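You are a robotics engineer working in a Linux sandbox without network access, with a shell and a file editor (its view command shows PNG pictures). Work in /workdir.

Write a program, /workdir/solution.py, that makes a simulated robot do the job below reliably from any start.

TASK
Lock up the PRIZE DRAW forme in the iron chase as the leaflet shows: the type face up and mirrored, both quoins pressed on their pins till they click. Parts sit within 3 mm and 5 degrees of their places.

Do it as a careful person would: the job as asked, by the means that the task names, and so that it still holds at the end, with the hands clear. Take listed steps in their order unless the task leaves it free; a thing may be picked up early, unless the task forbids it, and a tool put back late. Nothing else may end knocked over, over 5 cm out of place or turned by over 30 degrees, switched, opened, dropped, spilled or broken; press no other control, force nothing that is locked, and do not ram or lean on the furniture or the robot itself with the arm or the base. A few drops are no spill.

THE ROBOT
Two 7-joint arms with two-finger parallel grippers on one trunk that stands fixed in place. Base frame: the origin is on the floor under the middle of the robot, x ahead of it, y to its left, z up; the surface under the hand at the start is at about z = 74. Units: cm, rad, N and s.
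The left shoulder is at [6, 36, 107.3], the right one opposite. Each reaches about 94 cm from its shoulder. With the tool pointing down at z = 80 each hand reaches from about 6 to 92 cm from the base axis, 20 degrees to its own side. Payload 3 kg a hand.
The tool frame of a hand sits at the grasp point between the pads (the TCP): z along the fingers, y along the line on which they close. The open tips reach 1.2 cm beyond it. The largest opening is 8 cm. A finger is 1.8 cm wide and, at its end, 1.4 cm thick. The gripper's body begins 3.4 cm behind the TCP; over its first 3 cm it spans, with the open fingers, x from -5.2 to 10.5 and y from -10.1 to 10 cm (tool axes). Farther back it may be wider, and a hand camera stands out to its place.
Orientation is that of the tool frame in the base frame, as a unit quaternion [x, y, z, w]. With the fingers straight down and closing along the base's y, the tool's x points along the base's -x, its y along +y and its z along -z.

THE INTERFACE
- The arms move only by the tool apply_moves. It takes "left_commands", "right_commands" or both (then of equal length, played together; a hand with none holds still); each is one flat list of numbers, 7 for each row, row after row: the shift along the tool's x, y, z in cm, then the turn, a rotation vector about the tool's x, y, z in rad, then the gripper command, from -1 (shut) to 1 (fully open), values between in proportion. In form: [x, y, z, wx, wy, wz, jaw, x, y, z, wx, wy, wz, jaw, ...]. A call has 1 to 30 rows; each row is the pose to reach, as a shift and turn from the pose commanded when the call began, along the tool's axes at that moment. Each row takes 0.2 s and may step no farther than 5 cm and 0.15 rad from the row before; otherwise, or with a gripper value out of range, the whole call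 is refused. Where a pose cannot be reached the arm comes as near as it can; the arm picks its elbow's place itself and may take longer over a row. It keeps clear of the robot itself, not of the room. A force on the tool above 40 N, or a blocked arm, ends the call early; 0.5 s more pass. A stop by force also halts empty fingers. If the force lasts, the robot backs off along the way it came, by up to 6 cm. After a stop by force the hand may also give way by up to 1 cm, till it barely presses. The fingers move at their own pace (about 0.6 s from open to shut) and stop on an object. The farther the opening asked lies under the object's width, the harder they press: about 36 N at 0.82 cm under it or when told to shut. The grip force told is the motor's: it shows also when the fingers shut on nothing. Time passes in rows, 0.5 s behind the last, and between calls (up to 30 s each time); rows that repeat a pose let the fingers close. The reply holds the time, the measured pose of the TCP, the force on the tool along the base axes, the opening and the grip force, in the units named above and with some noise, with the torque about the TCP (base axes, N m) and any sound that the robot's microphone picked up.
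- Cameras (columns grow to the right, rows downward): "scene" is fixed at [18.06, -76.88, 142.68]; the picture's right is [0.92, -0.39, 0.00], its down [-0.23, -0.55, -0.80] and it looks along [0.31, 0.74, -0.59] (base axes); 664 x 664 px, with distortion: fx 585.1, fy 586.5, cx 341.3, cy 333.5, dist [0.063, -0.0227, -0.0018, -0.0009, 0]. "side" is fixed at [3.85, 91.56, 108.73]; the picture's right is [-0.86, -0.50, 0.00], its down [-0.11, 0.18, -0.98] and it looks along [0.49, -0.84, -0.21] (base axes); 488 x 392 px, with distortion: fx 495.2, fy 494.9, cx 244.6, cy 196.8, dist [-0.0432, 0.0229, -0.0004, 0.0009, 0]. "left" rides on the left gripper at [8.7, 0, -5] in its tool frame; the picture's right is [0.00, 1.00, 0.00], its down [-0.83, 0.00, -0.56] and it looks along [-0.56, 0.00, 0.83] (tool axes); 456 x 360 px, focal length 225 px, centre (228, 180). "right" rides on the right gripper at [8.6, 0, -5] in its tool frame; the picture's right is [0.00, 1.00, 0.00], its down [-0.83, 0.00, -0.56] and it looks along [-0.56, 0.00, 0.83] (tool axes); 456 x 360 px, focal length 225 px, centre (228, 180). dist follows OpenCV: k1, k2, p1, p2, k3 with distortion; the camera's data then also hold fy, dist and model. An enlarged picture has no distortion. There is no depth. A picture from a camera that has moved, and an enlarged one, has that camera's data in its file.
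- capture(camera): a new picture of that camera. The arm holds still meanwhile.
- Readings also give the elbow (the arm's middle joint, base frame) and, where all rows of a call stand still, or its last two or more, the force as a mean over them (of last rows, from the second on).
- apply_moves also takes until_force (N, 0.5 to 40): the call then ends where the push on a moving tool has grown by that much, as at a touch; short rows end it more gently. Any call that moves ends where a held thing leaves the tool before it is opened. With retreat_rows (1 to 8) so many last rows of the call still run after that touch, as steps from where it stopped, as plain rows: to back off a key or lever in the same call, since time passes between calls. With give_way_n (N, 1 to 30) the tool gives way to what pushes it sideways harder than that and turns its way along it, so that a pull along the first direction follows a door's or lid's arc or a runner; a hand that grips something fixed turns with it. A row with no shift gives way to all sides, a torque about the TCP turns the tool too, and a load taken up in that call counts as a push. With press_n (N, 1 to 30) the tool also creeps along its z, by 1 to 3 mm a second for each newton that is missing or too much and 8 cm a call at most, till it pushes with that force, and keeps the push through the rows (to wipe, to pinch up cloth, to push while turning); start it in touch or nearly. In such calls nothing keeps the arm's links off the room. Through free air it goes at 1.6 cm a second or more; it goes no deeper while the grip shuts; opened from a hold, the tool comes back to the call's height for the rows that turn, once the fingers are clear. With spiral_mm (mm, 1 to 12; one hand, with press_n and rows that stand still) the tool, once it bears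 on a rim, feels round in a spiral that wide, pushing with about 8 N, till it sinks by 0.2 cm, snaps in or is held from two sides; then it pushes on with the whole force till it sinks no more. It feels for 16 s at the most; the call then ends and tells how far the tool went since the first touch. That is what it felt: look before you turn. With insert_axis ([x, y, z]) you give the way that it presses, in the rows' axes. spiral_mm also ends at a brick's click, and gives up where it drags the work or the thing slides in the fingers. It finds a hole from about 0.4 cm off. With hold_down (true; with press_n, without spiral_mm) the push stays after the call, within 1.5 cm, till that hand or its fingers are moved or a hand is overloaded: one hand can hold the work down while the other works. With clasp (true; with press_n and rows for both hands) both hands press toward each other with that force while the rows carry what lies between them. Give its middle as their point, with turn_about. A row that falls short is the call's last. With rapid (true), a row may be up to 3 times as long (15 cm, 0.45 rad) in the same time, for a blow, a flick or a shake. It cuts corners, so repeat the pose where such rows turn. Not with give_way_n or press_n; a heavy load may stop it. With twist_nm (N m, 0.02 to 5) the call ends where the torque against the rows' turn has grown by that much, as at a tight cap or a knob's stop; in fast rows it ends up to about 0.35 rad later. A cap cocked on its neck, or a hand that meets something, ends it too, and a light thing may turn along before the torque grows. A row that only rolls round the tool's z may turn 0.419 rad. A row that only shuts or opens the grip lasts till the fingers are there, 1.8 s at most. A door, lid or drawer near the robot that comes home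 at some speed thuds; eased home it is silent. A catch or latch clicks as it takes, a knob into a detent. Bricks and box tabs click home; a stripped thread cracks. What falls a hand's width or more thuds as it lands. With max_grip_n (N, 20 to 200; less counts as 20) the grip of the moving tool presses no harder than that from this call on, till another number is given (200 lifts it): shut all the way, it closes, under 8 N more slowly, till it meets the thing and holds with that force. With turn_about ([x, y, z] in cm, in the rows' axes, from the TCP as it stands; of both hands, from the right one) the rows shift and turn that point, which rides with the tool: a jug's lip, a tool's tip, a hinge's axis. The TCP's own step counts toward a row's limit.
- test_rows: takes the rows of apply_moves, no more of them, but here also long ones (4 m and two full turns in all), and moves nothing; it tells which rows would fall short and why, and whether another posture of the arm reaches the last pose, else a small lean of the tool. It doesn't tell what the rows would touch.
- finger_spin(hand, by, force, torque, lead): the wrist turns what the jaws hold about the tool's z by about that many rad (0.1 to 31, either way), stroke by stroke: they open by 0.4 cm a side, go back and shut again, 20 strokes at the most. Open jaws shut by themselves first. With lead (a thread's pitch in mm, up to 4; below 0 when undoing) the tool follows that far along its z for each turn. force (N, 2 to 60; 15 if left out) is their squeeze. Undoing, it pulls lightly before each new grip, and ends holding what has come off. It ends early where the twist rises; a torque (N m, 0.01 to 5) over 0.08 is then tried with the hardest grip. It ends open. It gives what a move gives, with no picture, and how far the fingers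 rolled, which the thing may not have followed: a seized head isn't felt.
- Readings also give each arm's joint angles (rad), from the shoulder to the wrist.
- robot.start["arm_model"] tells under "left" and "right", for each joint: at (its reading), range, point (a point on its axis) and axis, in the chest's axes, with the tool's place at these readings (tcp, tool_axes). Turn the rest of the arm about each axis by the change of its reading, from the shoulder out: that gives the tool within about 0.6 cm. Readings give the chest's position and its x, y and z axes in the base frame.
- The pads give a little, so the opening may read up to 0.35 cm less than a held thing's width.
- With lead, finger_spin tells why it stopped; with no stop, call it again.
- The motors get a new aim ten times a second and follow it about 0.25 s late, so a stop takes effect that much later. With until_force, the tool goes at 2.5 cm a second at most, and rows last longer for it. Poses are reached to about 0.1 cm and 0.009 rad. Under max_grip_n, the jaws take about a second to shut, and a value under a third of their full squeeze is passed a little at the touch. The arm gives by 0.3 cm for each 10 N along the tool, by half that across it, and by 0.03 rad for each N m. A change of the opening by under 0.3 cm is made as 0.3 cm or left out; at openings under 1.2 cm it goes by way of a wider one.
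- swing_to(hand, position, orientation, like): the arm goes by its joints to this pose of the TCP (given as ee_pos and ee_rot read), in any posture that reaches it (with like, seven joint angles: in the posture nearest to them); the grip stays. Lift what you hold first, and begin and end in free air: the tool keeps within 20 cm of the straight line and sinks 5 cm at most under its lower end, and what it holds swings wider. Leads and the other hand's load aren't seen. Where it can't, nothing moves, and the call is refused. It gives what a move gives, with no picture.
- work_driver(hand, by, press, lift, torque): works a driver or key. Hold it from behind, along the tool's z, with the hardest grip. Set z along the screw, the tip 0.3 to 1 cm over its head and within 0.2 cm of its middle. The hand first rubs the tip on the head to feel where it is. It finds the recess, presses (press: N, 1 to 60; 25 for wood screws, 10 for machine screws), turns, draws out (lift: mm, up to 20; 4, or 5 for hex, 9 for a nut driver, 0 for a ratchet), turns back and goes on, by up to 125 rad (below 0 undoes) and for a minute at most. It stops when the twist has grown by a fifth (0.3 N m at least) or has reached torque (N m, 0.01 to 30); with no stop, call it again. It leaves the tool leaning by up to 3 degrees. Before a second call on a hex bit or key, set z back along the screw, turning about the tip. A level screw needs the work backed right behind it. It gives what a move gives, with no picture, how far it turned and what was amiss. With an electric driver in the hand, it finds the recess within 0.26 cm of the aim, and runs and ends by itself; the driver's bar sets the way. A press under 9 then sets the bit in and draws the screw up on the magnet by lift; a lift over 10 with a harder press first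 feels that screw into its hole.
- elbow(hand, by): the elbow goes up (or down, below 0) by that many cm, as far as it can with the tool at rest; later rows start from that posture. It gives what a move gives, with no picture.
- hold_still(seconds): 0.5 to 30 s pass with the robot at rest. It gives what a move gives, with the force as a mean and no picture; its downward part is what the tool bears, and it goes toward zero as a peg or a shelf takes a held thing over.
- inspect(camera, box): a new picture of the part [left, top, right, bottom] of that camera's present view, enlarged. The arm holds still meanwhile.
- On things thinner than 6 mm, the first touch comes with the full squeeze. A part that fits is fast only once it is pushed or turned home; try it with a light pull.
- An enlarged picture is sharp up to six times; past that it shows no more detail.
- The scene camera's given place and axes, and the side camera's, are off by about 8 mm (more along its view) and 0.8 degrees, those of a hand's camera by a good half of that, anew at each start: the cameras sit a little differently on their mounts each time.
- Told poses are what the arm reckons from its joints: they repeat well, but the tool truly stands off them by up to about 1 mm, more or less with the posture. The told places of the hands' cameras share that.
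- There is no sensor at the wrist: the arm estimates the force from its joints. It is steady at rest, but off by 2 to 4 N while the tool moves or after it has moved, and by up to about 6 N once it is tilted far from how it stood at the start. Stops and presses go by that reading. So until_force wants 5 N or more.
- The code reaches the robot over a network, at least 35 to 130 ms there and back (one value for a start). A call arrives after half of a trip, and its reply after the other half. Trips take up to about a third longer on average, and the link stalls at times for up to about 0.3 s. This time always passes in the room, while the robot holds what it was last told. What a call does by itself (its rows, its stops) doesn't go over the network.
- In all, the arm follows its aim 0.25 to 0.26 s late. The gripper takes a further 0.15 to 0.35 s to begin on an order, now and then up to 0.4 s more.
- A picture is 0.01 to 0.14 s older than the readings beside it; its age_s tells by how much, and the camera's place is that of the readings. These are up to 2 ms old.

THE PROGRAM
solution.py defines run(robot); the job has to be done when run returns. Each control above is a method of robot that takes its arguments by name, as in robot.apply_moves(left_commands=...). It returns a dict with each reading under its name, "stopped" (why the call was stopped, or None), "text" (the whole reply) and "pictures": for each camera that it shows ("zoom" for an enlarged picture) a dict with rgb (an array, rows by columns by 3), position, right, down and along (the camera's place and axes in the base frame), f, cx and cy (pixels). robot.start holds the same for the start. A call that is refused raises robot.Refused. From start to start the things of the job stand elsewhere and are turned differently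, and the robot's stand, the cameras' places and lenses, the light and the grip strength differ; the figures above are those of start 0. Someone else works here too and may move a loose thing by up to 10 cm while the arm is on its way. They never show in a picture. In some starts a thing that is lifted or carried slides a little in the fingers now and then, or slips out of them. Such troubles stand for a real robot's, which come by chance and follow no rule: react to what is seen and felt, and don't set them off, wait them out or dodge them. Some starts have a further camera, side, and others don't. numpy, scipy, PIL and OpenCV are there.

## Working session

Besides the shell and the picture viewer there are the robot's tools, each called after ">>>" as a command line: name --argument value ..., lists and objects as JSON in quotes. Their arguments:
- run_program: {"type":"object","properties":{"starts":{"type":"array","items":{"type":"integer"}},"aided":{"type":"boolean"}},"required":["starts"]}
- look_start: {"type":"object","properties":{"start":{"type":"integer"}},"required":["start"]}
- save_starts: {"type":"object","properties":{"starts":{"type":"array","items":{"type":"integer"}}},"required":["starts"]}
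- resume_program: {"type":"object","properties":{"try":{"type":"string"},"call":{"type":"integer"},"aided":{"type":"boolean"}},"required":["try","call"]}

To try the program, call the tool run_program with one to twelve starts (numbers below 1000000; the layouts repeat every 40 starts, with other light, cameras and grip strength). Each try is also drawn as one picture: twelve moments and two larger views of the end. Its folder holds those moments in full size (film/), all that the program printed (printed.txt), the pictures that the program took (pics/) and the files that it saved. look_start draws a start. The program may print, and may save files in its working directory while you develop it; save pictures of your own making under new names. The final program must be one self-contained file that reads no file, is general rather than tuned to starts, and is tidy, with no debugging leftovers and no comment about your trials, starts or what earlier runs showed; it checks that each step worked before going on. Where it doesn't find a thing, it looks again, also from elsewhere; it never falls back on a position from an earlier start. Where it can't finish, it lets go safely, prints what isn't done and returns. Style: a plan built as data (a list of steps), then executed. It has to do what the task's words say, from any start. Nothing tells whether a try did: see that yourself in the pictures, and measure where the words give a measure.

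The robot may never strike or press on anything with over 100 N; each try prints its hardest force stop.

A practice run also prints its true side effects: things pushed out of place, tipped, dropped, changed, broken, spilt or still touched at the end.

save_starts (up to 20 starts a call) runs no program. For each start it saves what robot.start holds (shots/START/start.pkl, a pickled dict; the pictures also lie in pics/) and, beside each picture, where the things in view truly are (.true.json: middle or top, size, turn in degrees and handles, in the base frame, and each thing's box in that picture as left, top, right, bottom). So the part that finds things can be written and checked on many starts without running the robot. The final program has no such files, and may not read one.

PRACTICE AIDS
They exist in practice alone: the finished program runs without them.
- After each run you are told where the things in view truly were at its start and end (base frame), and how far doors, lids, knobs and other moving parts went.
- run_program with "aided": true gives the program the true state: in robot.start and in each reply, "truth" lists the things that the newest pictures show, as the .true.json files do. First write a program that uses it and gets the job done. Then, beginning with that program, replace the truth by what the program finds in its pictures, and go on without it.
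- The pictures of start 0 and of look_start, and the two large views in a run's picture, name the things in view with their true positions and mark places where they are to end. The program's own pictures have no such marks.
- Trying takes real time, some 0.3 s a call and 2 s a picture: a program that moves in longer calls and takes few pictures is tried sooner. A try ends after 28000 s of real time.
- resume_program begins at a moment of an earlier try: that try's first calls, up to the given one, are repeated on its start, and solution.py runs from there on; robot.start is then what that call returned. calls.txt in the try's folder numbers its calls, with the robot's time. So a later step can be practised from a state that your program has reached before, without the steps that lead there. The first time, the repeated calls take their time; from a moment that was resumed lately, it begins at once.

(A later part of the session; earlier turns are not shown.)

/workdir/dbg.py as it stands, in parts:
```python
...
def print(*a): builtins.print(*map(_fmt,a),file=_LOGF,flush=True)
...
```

>>> run_program --starts '[39,1003,2024,3052,4106]'

```text
start 39: the program ran to its end; ended at 811 s after 479 calls; force stops 0; side effects: none; picture: runs/045_start39/film.png
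truly, at the start (base frame, cm): letter p block middle [56.6, 44.3, 75.9], turned 113.0 degrees; letter r block middle [49.4, 25.6, 76.4], turned -1.0 degrees; letter i block middle [61.8, 38.3, 76.4], turned -89.0 degrees; letter z block middle [76.1, 33.2, 76.4], turned -107.0 degrees; letter e block middle [49.7, 31.5, 76.4], turned -90.0 degrees; star ornament middle [65.3, 24.5, 76.4], turned -90.0 degrees; letter d block middle [48.8, 37.6, 76.4], turned 74.0 degrees; letter r block middle [78.3, 43.8, 75.7], turned -154.0 degrees; letter a block middle [55.3, 24.1, 76.4], turned 158.0 degrees; letter w block middle [65.3, 31.5, 76.4], turned -90.0 degrees; metal quad middle [75.9, 23.9, 76.0], turned 156.0 degrees; long furniture bar middle [63.2, -15.5, 76.0], turned 0.0 degrees; long furniture bar middle [63.2, -20.3, 76.0], turned 0.0 degrees; thin reglet middle [65.7, -24.9, 76.0], turned 0.0 degrees; short furniture bar middle [69.2, -30.0, 76.0], turned -90.0 degrees; short furniture bar middle [54.4, -30.0, 76.0], turned -90.0 degrees
truly, at the end (base frame, cm): letter p block middle [64.2, -2.3, 76.8], turned -90.0 degrees; letter r block middle [64.2, 0.9, 76.8], turned -90.0 degrees; letter i block middle [64.2, 3.4, 76.8], turned -90.0 degrees; letter z block middle [64.2, 5.8, 76.8], turned -90.0 degrees; letter e block middle [64.2, 8.6, 76.8], turned -90.0 degrees; star ornament middle [64.2, 11.9, 76.8], turned -90.0 degrees; letter d block middle [57.9, -2.1, 76.8], turned -90.0 degrees; letter r block middle [57.9, 1.3, 76.8], turned -90.0 degrees; letter a block middle [57.9, 4.8, 76.8], turned -90.0 degrees; letter w block middle [57.9, 9.1, 76.8], turned -90.0 degrees; metal quad middle [57.9, 12.8, 76.4], turned 90.0 degrees; long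 furniture bar middle [67.6, 4.1, 76.4], turned 90.0 degrees; long furniture bar middle [54.5, 4.0, 76.4], turned 90.0 degrees; thin reglet middle [61.0, 5.0, 76.4], turned -90.0 degrees; short furniture bar middle [61.0, 15.0, 76.4], turned -90.0 degrees; short furniture bar middle [61.0, -4.9, 76.4], turned 90.0 degrees
A: the A came down on something
The forme is locked up.

start 1003: the program ran to its end; ended at 866 s after 490 calls; force stops 0; side effects: none; picture: runs/045_start1003/film.png
truly, at the start (base frame, cm): letter p block middle [70.0, 41.1, 76.4], turned -109.0 degrees; letter r block middle [40.8, 41.5, 76.4], turned 5.0 degrees; letter i block middle [48.3, 41.4, 76.4], turned 44.0 degrees; letter z block middle [53.9, 33.7, 76.4], turned 178.0 degrees; letter e block middle [40.9, 27.9, 76.4], turned -35.0 degrees; star ornament middle [60.1, 31.7, 76.4], turned 94.0 degrees; letter d block middle [70.1, 28.5, 76.4], turned 131.0 degrees; letter r block middle [61.7, 50.4, 76.4], turned 128.0 degrees; letter a block middle [50.1, 48.3, 76.4], turned 58.0 degrees; letter w block middle [60.3, 41.5, 76.4], turned -90.0 degrees; metal quad middle [68.1, 34.5, 76.0], turned -90.0 degrees; long furniture bar middle [58.8, -7.8, 76.0], turned -177.0 degrees; long furniture bar middle [38.8, -1.9, 74.8], turned -91.0 degrees; thin reglet middle [60.7, -14.9, 76.0], turned 0.0 degrees; short furniture bar middle [67.9, -24.7, 76.0], turned 105.0 degrees; short furniture bar middle [53.0, -24.0, 76.0], turned 32.0 degrees
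truly, at the end (base frame, cm): letter p block middle [59.2, 7.7, 76.8], turned -90.0 degrees; letter r block middle [52.8, 11.3, 76.8], turned -90.0 degrees; letter i block middle [59.2, 13.5, 76.8], turned 90.0 degrees; letter z block middle [59.2, 15.8, 76.8], turned -90.0 degrees; letter e block middle [59.2, 18.6, 76.8], turned -90.0 degrees; star ornament middle [59.2, 22.0, 76.8], turned -90.0 degrees; letter d block middle [52.8, 7.9, 76.8], turned -90.0 degrees; letter r block middle [59.2, 10.9, 76.8], turned -90.0 degrees; letter a block middle [52.8, 14.8, 76.8], turned -90.0 degrees; letter w block middle [52.8, 19.2, 76.8], turned -90.0 degrees; metal quad middle [52.8, 22.8, 76.4], turned -90.0 degrees; long furniture bar middle [62.5, 14.1, 76.4], turned 90.0 degrees; long furniture bar middle [49.5, 14.1, 76.4], turned -90.0 degrees; thin reglet middle [56.0, 15.1, 76.4], turned 90.0 degrees; short furniture bar middle [56.0, 5.1, 76.4], turned 90.0 degrees; short furniture bar middle [56.0, 25.0, 76.4], turned 90.0 degrees
long bar: a closer look shows how the long bar truly lies
long quoin: the long quoin does not find its pin
The forme is locked up.

start 2024: the program ran to its end; ended at 879 s after 479 calls; force stops 0; side effects: none; picture: runs/045_start2024/film.png
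truly, at the start (base frame, cm): letter p block middle [75.9, 32.2, 76.4], turned 64.0 degrees; letter r block middle [44.7, 24.0, 76.1], turned 105.0 degrees; letter i block middle [74.0, 13.7, 76.4], turned 40.0 degrees; letter z block middle [64.1, 45.7, 75.4], turned -97.0 degrees; letter e block middle [51.1, 38.4, 76.4], turned -174.0 degrees; star ornament middle [45.9, 15.1, 76.4], turned -118.0 degrees; letter d block middle [44.4, 41.2, 75.8], turned -179.0 degrees; letter r block middle [57.8, 39.0, 76.4], turned 154.0 degrees; letter a block middle [73.1, 41.0, 76.4], turned 146.0 degrees; letter w block middle [63.6, 24.9, 76.4], turned 101.0 degrees; metal quad middle [54.3, 24.8, 76.0], turned -139.0 degrees; long furniture bar middle [54.9, -13.7, 76.0], turned -3.0 degrees; long furniture bar middle [63.2, -20.3, 76.0], turned 0.0 degrees; thin reglet middle [71.4, -24.7, 76.0], turned -175.0 degrees; short furniture bar middle [76.2, -32.6, 76.0], turned -134.0 degrees; short furniture bar middle [54.4, -25.8, 76.0], turned 69.0 degrees
truly, at the end (base frame, cm): letter p block middle [64.3, -2.3, 76.8], turned -90.0 degrees; letter r block middle [58.0, 1.3, 76.8], turned -90.0 degrees; letter i block middle [64.3, 3.4, 76.8], turned 90.0 degrees; letter z block middle [64.3, 5.8, 76.8], turned -90.0 degrees; letter e block middle [64.3, 8.6, 76.8], turned -90.0 degrees; star ornament middle [64.3, 11.9, 76.8], turned -90.0 degrees; letter d block middle [57.9, -2.1, 76.8], turned -90.0 degrees; letter r block middle [64.3, 0.9, 76.8], turned -90.0 degrees; letter a block middle [58.0, 4.8, 76.8], turned -90.0 degrees; letter w block middle [58.0, 9.1, 76.8], turned -90.0 degrees; metal quad middle [58.0, 12.8, 76.4], turned -90.0 degrees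; long furniture bar middle [67.7, 4.1, 76.4], turned -90.0 degrees; long furniture bar middle [54.6, 4.1, 76.4], turned 90.0 degrees; thin reglet middle [61.1, 5.0, 76.4], turned -90.0 degrees; short furniture bar middle [61.1, -4.9, 76.4], turned -90.0 degrees; short furniture bar middle [61.1, 15.0, 76.4], turned -90.0 degrees
The forme is locked up.

start 3052: the program ran to its end; ended at 1218 s after 663 calls; force stops 0; side effects: none; picture: runs/045_start3052/film.png
truly, at the start (base frame, cm): letter p block middle [78.8, 35.4, 76.4], turned 99.0 degrees; letter r block middle [56.1, 33.2, 76.4], turned 92.0 degrees; letter i block middle [47.9, 34.9, 74.9], turned -177.0 degrees; letter z block middle [66.9, 39.1, 76.4], turned -79.0 degrees; letter e block middle [50.8, 17.4, 76.4], turned 83.0 degrees; star ornament middle [79.6, 25.6, 76.4], turned -165.0 degrees; letter d block middle [62.5, 31.5, 76.4], turned -90.0 degrees; letter r block middle [78.2, 43.8, 76.1], turned 54.0 degrees; letter a block middle [59.2, 38.7, 76.4], turned 93.0 degrees; letter w block middle [70.3, 31.5, 76.4], turned -90.0 degrees; metal quad middle [51.2, 23.6, 76.0], turned 119.0 degrees; long furniture bar middle [68.2, -15.5, 76.0], turned 0.0 degrees; long furniture bar middle [68.2, -20.3, 76.0], turned 0.0 degrees; thin reglet middle [70.7, -24.9, 76.0], turned 0.0 degrees; short furniture bar middle [84.0, -32.6, 75.0], turned -6.0 degrees; short furniture bar middle [55.1, -36.4, 74.8], turned 91.0 degrees
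truly, at the end (base frame, cm): letter p block middle [69.2, -2.3, 76.8], turned -90.0 degrees; letter r block middle [62.8, 1.3, 76.8], turned -90.0 degrees; letter i block middle [69.2, 3.4, 76.8], turned 90.0 degrees; letter z block middle [69.2, 5.8, 76.8], turned -90.0 degrees; letter e block middle [69.2, 8.6, 76.8], turned -90.0 degrees; star ornament middle [69.2, 11.9, 76.8], turned -90.0 degrees; letter d block middle [62.8, -2.1, 76.8], turned -90.0 degrees; letter r block middle [69.2, 0.9, 76.8], turned -90.0 degrees; letter a block middle [62.8, 4.8, 76.8], turned -90.0 degrees; letter w block middle [62.8, 9.1, 76.8], turned -90.0 degrees; metal quad middle [62.8, 12.8, 76.4], turned 90.0 degrees; long furniture bar middle [72.6, 4.1, 76.4], turned 90.0 degrees; long furniture bar middle [59.4, 4.0, 76.4], turned 90.0 degrees; thin reglet middle [66.0, 5.0, 76.4], turned -90.0 degrees; short furniture bar middle [66.0, -4.9, 76.4], turned 90.0 degrees; short furniture bar middle [66.0, 15.0, 76.4], turned 90.0 degrees
short bar: a closer look shows how the short bar truly lies
star: stopped in row 5 (left hand): the held thing left the tool; the commanded pose is now the measured one
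A: stopped in row 7 (left hand): the held thing left the tool; the commanded pose is now the measured one
A: stopped in row 8 (left hand): the held thing left the tool; the commanded pose is now the measured one
D: stopped in row 5 (left hand): the held thing left the tool; the commanded pose is now the measured one
short bar: stopped in row 4 (right hand): the held thing left the tool; the commanded pose is now the measured one
long quoin: stopped in row 3 (right hand): the held thing left the tool; the commanded pose is now the measured one
The forme is locked up.

start 4106: the program ran to its end; ended at 774 s after 461 calls; force stops 0; side effects: none; picture: runs/045_start4106/film.png
truly, at the start (base frame, cm): letter p block middle [68.1, 36.5, 76.4], turned -90.0 degrees; letter r block middle [40.8, 23.8, 76.4], turned 162.0 degrees; letter i block middle [44.3, 37.2, 76.4], turned 37.0 degrees; letter z block middle [55.3, 49.1, 76.0], turned 31.0 degrees; letter e block middle [40.8, 14.4, 76.4], turned 28.0 degrees; star ornament middle [60.3, 29.5, 76.4], turned -90.0 degrees; letter d block middle [40.3, 49.4, 75.9], turned 79.0 degrees; letter r block middle [70.6, 24.7, 76.4], turned -94.0 degrees; letter a block middle [47.9, 44.7, 76.4], turned -56.0 degrees; letter w block middle [59.7, 38.7, 76.4], turned 72.0 degrees; metal quad middle [68.6, 41.5, 76.0], turned 112.0 degrees; long furniture bar middle [58.2, -10.5, 76.0], turned 0.0 degrees; long furniture bar middle [58.2, -15.3, 76.0], turned 0.0 degrees; thin reglet middle [60.7, -19.9, 76.0], turned 0.0 degrees; short furniture bar middle [66.3, -28.2, 76.0], turned -26.0 degrees; short furniture bar middle [51.2, -30.8, 75.8], turned -59.0 degrees
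truly, at the end (base frame, cm): letter p block middle [59.2, 2.7, 76.8], turned -90.0 degrees; letter r block middle [59.2, 5.9, 76.8], turned -90.0 degrees; letter i block middle [59.2, 8.4, 76.8], turned 90.0 degrees; letter z block middle [59.2, 10.8, 76.8], turned -90.0 degrees; letter e block middle [59.2, 13.6, 76.8], turned -90.0 degrees; star ornament middle [59.2, 16.9, 76.8], turned -90.0 degrees; letter d block middle [52.9, 2.9, 76.8], turned -90.0 degrees; letter r block middle [52.9, 6.3, 76.8], turned -90.0 degrees; letter a block middle [52.9, 9.8, 76.8], turned -90.0 degrees; letter w block middle [52.9, 14.1, 76.8], turned -90.0 degrees; metal quad middle [52.9, 17.8, 76.4], turned 90.0 degrees; long furniture bar middle [49.5, 9.0, 76.4], turned 90.0 degrees; long furniture bar middle [62.6, 9.1, 76.4], turned 90.0 degrees; thin reglet middle [56.1, 10.0, 76.4], turned 90.0 degrees; short furniture bar middle [56.0, 20.0, 76.4], turned -90.0 degrees; short furniture bar middle [56.1, 0.1, 76.4], turned 90.0 degrees
Z: a closer look shows how the Z truly lies
The forme is locked up.
```

```bash
cd /workdir
cat > endq.py <<'E'
import sys,glob
from PIL import Image, ImageDraw
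D=sorted(glob.glob(f'runs/{sys.argv[1]}_start*'));w,h=342,270
M=Image.new('RGB',(w*len(D),h*2))
for k,d in enumerate(D):
    F=sorted(glob.glob(d+'/pics/*zoom.png'),key=lambda f:int(f.split('/')[-1].split('_')[0]))[-2:]
    for j,f in enumerate(F):
        im=Image.open(f).convert('RGB').resize((w,h));ImageDraw.Draw(im).text((4,4),d[9:],fill=(255,255,0));M.paste(im,(k*w,j*h))
M.save('endq.png')
E
python endq.py 045
```

```text
(no output)
```

View /workdir/endq.png

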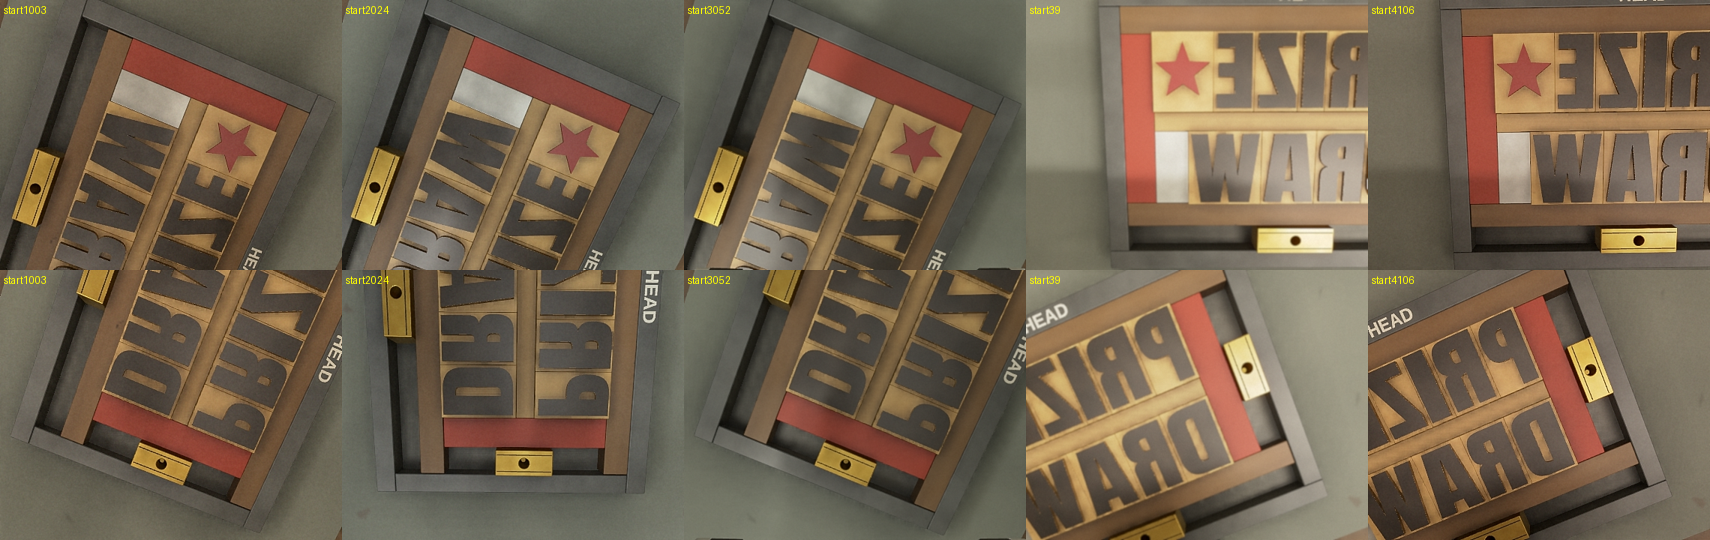

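>>> run_program --starts '[5018,6036,7009,8055,9020]'

```text
start 5018: the program ran to its end; ended at 835 s after 491 calls; force stops 0; side effects: none; picture: runs/046_start5018/film.png
truly, at the start (base frame, cm): letter p block middle [60.5, 21.7, 76.4], turned 151.0 degrees; letter r block middle [58.5, 42.8, 76.4], turned -1.0 degrees; letter i block middle [51.1, 30.4, 76.4], turned 8.0 degrees; letter z block middle [64.8, 44.0, 76.1], turned -54.0 degrees; letter e block middle [49.1, 23.5, 76.4], turned -40.0 degrees; star ornament middle [44.4, 8.6, 76.0], turned 87.0 degrees; letter d block middle [75.2, 16.2, 76.4], turned -52.0 degrees; letter r block middle [71.7, 38.4, 76.4], turned 90.0 degrees; letter a block middle [49.7, 38.5, 76.4], turned -90.0 degrees; letter w block middle [59.1, 32.0, 76.4], turned -146.0 degrees; metal quad middle [66.7, 23.9, 76.0], turned 156.0 degrees; long furniture bar middle [63.2, -15.5, 76.0], turned 0.0 degrees; long furniture bar middle [76.6, -21.3, 76.0], turned 179.0 degrees; thin reglet middle [46.9, -8.1, 76.0], turned 99.0 degrees; short furniture bar middle [74.4, 0.7, 76.0], turned 158.0 degrees; short furniture bar middle [50.1, -32.0, 76.0], turned -41.0 degrees
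truly, at the end (base frame, cm): letter p block middle [64.2, -2.3, 76.8], turned -90.0 degrees; letter r block middle [64.2, 0.9, 76.8], turned -90.0 degrees; letter i block middle [64.2, 3.4, 76.8], turned 90.0 degrees; letter z block middle [64.2, 5.8, 76.8], turned -90.0 degrees; letter e block middle [64.2, 8.6, 76.8], turned -90.0 degrees; star ornament middle [64.2, 11.9, 76.8], turned -90.0 degrees; letter d block middle [57.8, -2.1, 76.8], turned -90.0 degrees; letter r block middle [57.8, 1.3, 76.8], turned -90.0 degrees; letter a block middle [57.8, 4.8, 76.8], turned -90.0 degrees; letter w block middle [57.8, 9.1, 76.8], turned -90.0 degrees; metal quad middle [57.8, 12.8, 76.4], turned 90.0 degrees; long furniture bar middle [67.5, 4.1, 76.4], turned -90.0 degrees; long furniture bar middle [54.4, 4.0, 76.4], turned -90.0 degrees; thin reglet middle [61.0, 5.0, 76.4], turned 90.0 degrees; short furniture bar middle [61.0, -4.9, 76.4], turned 90.0 degrees; short furniture bar middle [61.0, 15.0, 76.4], turned -90.0 degrees
reglet: stopped in row 4 (right hand): the held thing left the tool; the commanded pose is now the measured one
R: the R is not where it was
The forme is locked up.

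start 6036: the program ran to its end; ended at 930 s after 533 calls; force stops 0; side effects: none; picture: runs/046_start6036/film.png
truly, at the start (base frame, cm): letter p block middle [68.1, 31.5, 76.4], turned -90.0 degrees; letter r block middle [71.1, 17.0, 76.4], turned 2.0 degrees; letter i block middle [51.5, 33.6, 76.4], turned -158.0 degrees; letter z block middle [51.1, 26.5, 76.4], turned 5.0 degrees; letter e block middle [41.4, 8.8, 76.4], turned 165.0 degrees; star ornament middle [60.3, 24.5, 76.4], turned -90.0 degrees; letter d block middle [45.0, 44.2, 76.0], turned 160.0 degrees; letter r block middle [41.5, 31.2, 76.4], turned 123.0 degrees; letter a block middle [57.9, 44.3, 76.0], turned 114.0 degrees; letter w block middle [60.3, 31.5, 76.4], turned -90.0 degrees; metal quad middle [70.9, 25.9, 76.0], turned 162.0 degrees; long furniture bar middle [58.2, -15.5, 76.0], turned 0.0 degrees; long furniture bar middle [58.2, -20.3, 76.0], turned 0.0 degrees; thin reglet middle [60.7, -24.9, 76.0], turned 0.0 degrees; short furniture bar middle [70.5, -32.6, 76.0], turned -142.0 degrees; short furniture bar middle [38.2, -32.3, 75.0], turned 10.0 degrees
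truly, at the end (base frame, cm): letter p block middle [59.2, -2.3, 76.8], turned -90.0 degrees; letter r block middle [52.8, 1.3, 76.8], turned -90.0 degrees; letter i block middle [59.2, 3.5, 76.8], turned -90.0 degrees; letter z block middle [59.2, 5.8, 76.8], turned -90.0 degrees; letter e block middle [59.2, 8.6, 76.8], turned -90.0 degrees; star ornament middle [59.2, 12.0, 76.8], turned -90.0 degrees; letter d block middle [52.8, -2.1, 76.8], turned -90.0 degrees; letter r block middle [59.2, 0.9, 76.8], turned -90.0 degrees; letter a block middle [52.8, 4.8, 76.8], turned -90.0 degrees; letter w block middle [52.8, 9.2, 76.8], turned -90.0 degrees; metal quad middle [52.8, 12.8, 76.4], turned 90.0 degrees; long furniture bar middle [62.6, 4.1, 76.4], turned 90.0 degrees; long furniture bar middle [49.4, 4.1, 76.4], turned -90.0 degrees; thin reglet middle [56.0, 5.1, 76.4], turned -90.0 degrees; short furniture bar middle [56.0, 15.0, 76.4], turned -90.0 degrees; short furniture bar middle [56.0, -4.9, 76.4], turned -90.0 degrees
R: the R is not square between the fingers
reglet: stopped in row 4 (right hand): the held thing left the tool; the commanded pose is now the measured one
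short bar: the short bar is not where it was
The forme is locked up.

start 7009: the program ran to its end; ended at 806 s after 473 calls; force stops 0; side effects: none; picture: runs/046_start7009/film.png
truly, at the start (base frame, cm): letter p block middle [67.3, 38.8, 76.4], turned 0.0 degrees; letter r block middle [44.4, 19.0, 75.8], turned 179.0 degrees; letter i block middle [58.1, 21.2, 76.4], turned 71.0 degrees; letter z block middle [76.2, 37.4, 76.4], turned -136.0 degrees; letter e block middle [50.1, 33.9, 76.4], turned -18.0 degrees; star ornament middle [47.7, 26.5, 76.4], turned 99.0 degrees; letter d block middle [65.9, 21.2, 76.4], turned -178.0 degrees; letter r block middle [76.1, 16.0, 76.4], turned -167.0 degrees; letter a block middle [53.1, 44.0, 76.1], turned -161.0 degrees; letter w block middle [63.4, 30.3, 76.4], turned -43.0 degrees; metal quad middle [74.7, 23.2, 76.0], turned 37.0 degrees; long furniture bar middle [56.4, -15.2, 76.0], turned -173.0 degrees; long furniture bar middle [63.2, -20.3, 76.0], turned 0.0 degrees; thin reglet middle [65.7, -24.9, 76.0], turned 0.0 degrees; short furniture bar middle [77.2, -31.6, 75.9], turned 92.0 degrees; short furniture bar middle [52.9, -33.2, 76.0], turned 156.0 degrees
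truly, at the end (base frame, cm): letter p block middle [64.3, -2.3, 76.8], turned -90.0 degrees; letter r block middle [64.3, 0.9, 76.8], turned -90.0 degrees; letter i block middle [64.3, 3.4, 76.8], turned -90.0 degrees; letter z block middle [64.3, 5.8, 76.8], turned -90.0 degrees; letter e block middle [64.3, 8.6, 76.8], turned -90.0 degrees; star ornament middle [64.2, 11.9, 76.8], turned -90.0 degrees; letter d block middle [58.0, -2.1, 76.8], turned -90.0 degrees; letter r block middle [57.9, 1.3, 76.8], turned -90.0 degrees; letter a block middle [57.9, 4.8, 76.8], turned -90.0 degrees; letter w block middle [57.9, 9.1, 76.8], turned -90.0 degrees; metal quad middle [57.9, 12.8, 76.4], turned 90.0 degrees; long furniture bar middle [67.7, 4.1, 76.4], turned -90.0 degrees; long furniture bar middle [54.5, 4.0, 76.4], turned -90.0 degrees; thin reglet middle [61.1, 5.0, 76.4], turned 90.0 degrees; short furniture bar middle [61.1, -4.9, 76.4], turned 90.0 degrees; short furniture bar middle [61.0, 15.0, 76.4], turned -90.0 degrees
I: the I is not where it was
long bar: stopped in row 4 (right hand): the held thing left the tool; the commanded pose is now the measured one
The forme is locked up.

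start 8055: the program ran to its end; ended at 1003 s after 556 calls; force stops 0; side effects: none; picture: runs/046_start8055/film.png
truly, at the start (base frame, cm): letter p block middle [81.4, 35.4, 76.4], turned 169.0 degrees; letter r block middle [59.7, 29.5, 76.4], turned -90.0 degrees; letter i block middle [57.1, 21.2, 76.4], turned 8.0 degrees; letter z block middle [68.3, 29.5, 76.4], turned -34.0 degrees; letter e block middle [61.7, 34.5, 76.4], turned 104.0 degrees; star ornament middle [75.3, 29.5, 76.4], turned -90.0 degrees; letter d block middle [70.7, 37.8, 76.4], turned 67.0 degrees; letter r block middle [83.1, 43.5, 76.4], turned -90.0 degrees; letter a block middle [59.7, 43.5, 76.4], turned -90.0 degrees; letter w block middle [68.0, 45.6, 76.4], turned -23.0 degrees; metal quad middle [82.3, 22.8, 76.0], turned -178.0 degrees; long furniture bar middle [73.2, -10.5, 76.0], turned 0.0 degrees; long furniture bar middle [77.9, -31.8, 74.8], turned 0.0 degrees; thin reglet middle [75.7, -19.9, 76.0], turned 0.0 degrees; short furniture bar middle [68.1, -25.3, 76.0], turned 76.0 degrees; short furniture bar middle [57.3, -20.3, 76.0], turned 163.0 degrees
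truly, at the end (base frame, cm): letter p block middle [73.9, 3.3, 76.8], turned -92.0 degrees; letter r block middle [74.0, 6.5, 76.8], turned -92.0 degrees; letter i block middle [74.1, 9.1, 76.8], turned -92.0 degrees; letter z block middle [74.2, 11.4, 76.8], turned -92.0 degrees; letter e block middle [74.3, 14.2, 76.8], turned -92.0 degrees; star ornament middle [74.4, 17.6, 76.8], turned -92.0 degrees; letter d block middle [67.6, 3.7, 76.8], turned -92.0 degrees; letter r block middle [67.7, 7.1, 76.8], turned -92.0 degrees; letter a block middle [67.8, 10.6, 76.8], turned -92.0 degrees; letter w block middle [68.0, 15.0, 76.8], turned -92.0 degrees; metal quad middle [68.1, 18.6, 76.4], turned -92.0 degrees; long furniture bar middle [77.5, 9.6, 76.4], turned -92.0 degrees; long furniture bar middle [64.4, 10.0, 76.4], turned -92.0 degrees; thin reglet middle [71.0, 10.8, 76.4], turned 88.0 degrees; short furniture bar middle [70.7, 0.8, 76.4], turned 88.0 degrees; short furniture bar middle [71.3, 20.7, 76.4], turned 88.0 degrees
short bar: the short bar is not where it was
long bar: there is no room for the fingers at the long bar
long bar: the long bar is not where it was put
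long bar: a closer look shows how the long bar truly lies
The forme is locked up.

start 9020: the program ran to its end; ended at 808 s after 452 calls; force stops 0; side effects: none; picture: runs/046_start9020/film.png
truly, at the start (base frame, cm): letter p block middle [73.7, 33.5, 76.4], turned 107.0 degrees; letter r block middle [49.7, 24.5, 76.4], turned -90.0 degrees; letter i block middle [59.4, 25.7, 76.4], turned -27.0 degrees; letter z block middle [60.5, 41.9, 76.4], turned -60.0 degrees; letter e block middle [44.6, 32.8, 76.0], turned -25.0 degrees; star ornament middle [66.3, 27.9, 76.4], turned 150.0 degrees; letter d block middle [57.5, 31.5, 76.4], turned -90.0 degrees; letter r block middle [72.2, 42.2, 76.4], turned -88.0 degrees; letter a block middle [47.9, 40.4, 76.4], turned -85.0 degrees; letter w block middle [66.4, 35.5, 76.4], turned -85.0 degrees; metal quad middle [74.0, 6.1, 76.0], turned -131.0 degrees; long furniture bar middle [63.2, -15.5, 76.0], turned 0.0 degrees; long furniture bar middle [63.2, -20.3, 76.0], turned 0.0 degrees; thin reglet middle [65.7, -24.9, 76.0], turned 0.0 degrees; short furniture bar middle [63.7, -34.5, 76.0], turned 99.0 degrees; short furniture bar middle [47.6, -32.7, 76.0], turned 34.0 degrees
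truly, at the end (base frame, cm): letter p block middle [64.2, -2.3, 76.8], turned -90.0 degrees; letter r block middle [57.9, 1.3, 76.8], turned -90.0 degrees; letter i block middle [64.2, 3.4, 76.8], turned -90.0 degrees; letter z block middle [64.2, 5.8, 76.8], turned -90.0 degrees; letter e block middle [64.2, 8.6, 76.8], turned -90.0 degrees; star ornament middle [64.2, 11.9, 76.8], turned -90.0 degrees; letter d block middle [57.9, -2.1, 76.8], turned -90.0 degrees; letter r block middle [64.2, 0.9, 76.8], turned -90.0 degrees; letter a block middle [57.9, 4.8, 76.8], turned -90.0 degrees; letter w block middle [57.9, 9.1, 76.8], turned -90.0 degrees; metal quad middle [57.9, 12.8, 76.4], turned -90.0 degrees; long furniture bar middle [67.6, 4.1, 76.4], turned 90.0 degrees; long furniture bar middle [54.5, 4.1, 76.4], turned 90.0 degrees; thin reglet middle [61.0, 5.0, 76.4], turned 90.0 degrees; short furniture bar middle [61.0, -4.9, 76.4], turned 90.0 degrees; short furniture bar middle [61.0, 15.0, 76.4], turned 90.0 degrees
The forme is locked up.
```

```bash
cd /workdir
python endq.py 046; python - <<'E'
import numpy as np
a=np.array([[73.9,3.3],[74.0,6.5],[74.1,9.1],[74.2,11.4],[74.3,14.2],[74.4,17.6],[67.6,3.7],[67.7,7.1],[67.8,10.6],[68.0,15.0],[68.1,18.6],[77.5,9.6],[64.4,10.0],[71.0,10.8],[70.7,.8],[71.3,20.7]])
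b=np.array([[74.2,2.7],[74.2,5.9],[74.2,8.4],[74.2,10.8],[74.2,13.6],[74.2,16.9],[67.8,2.9],[67.9,6.3],[67.9,9.8],[67.9,14.1],[67.9,17.8],[77.6,9.1],[64.4,9.0],[71.0,10.0],[71.0,.1],[71.0,20.0]])
A,B=(a-a.mean(0))@[1,1j],(b-b.mean(0))@[1,1j];r=np.angle((A*B.conj()).sum())
print('shift',(a-b).mean(0).round(2),'turn',np.degrees(r).round(1),'largest residual',abs(A-B*np.exp(1j*r)).max().round(2))
E
cmp solution.py final_v10.py && cmp solution.py runs/046_start9020/solution.py && echo same
```

```text
shift [-0.04  0.73] turn -1.8 largest residual 0.08
same
```

View /workdir/endq.png

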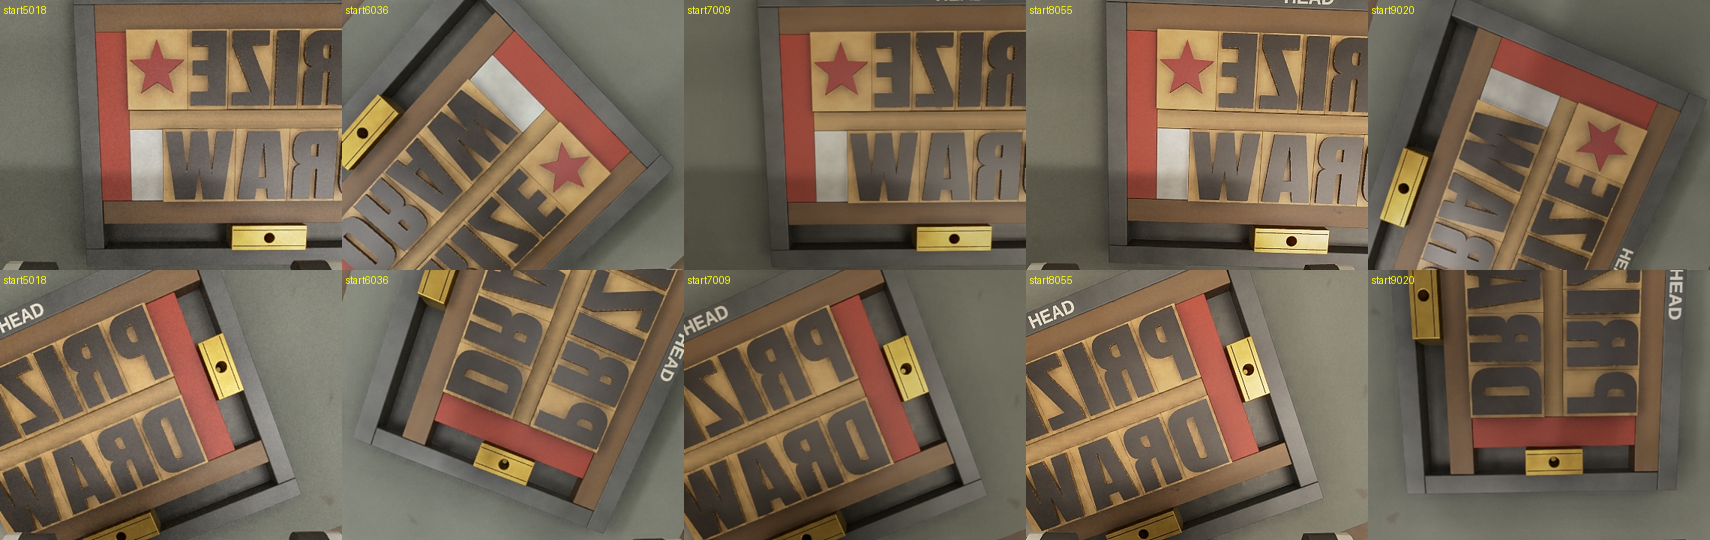

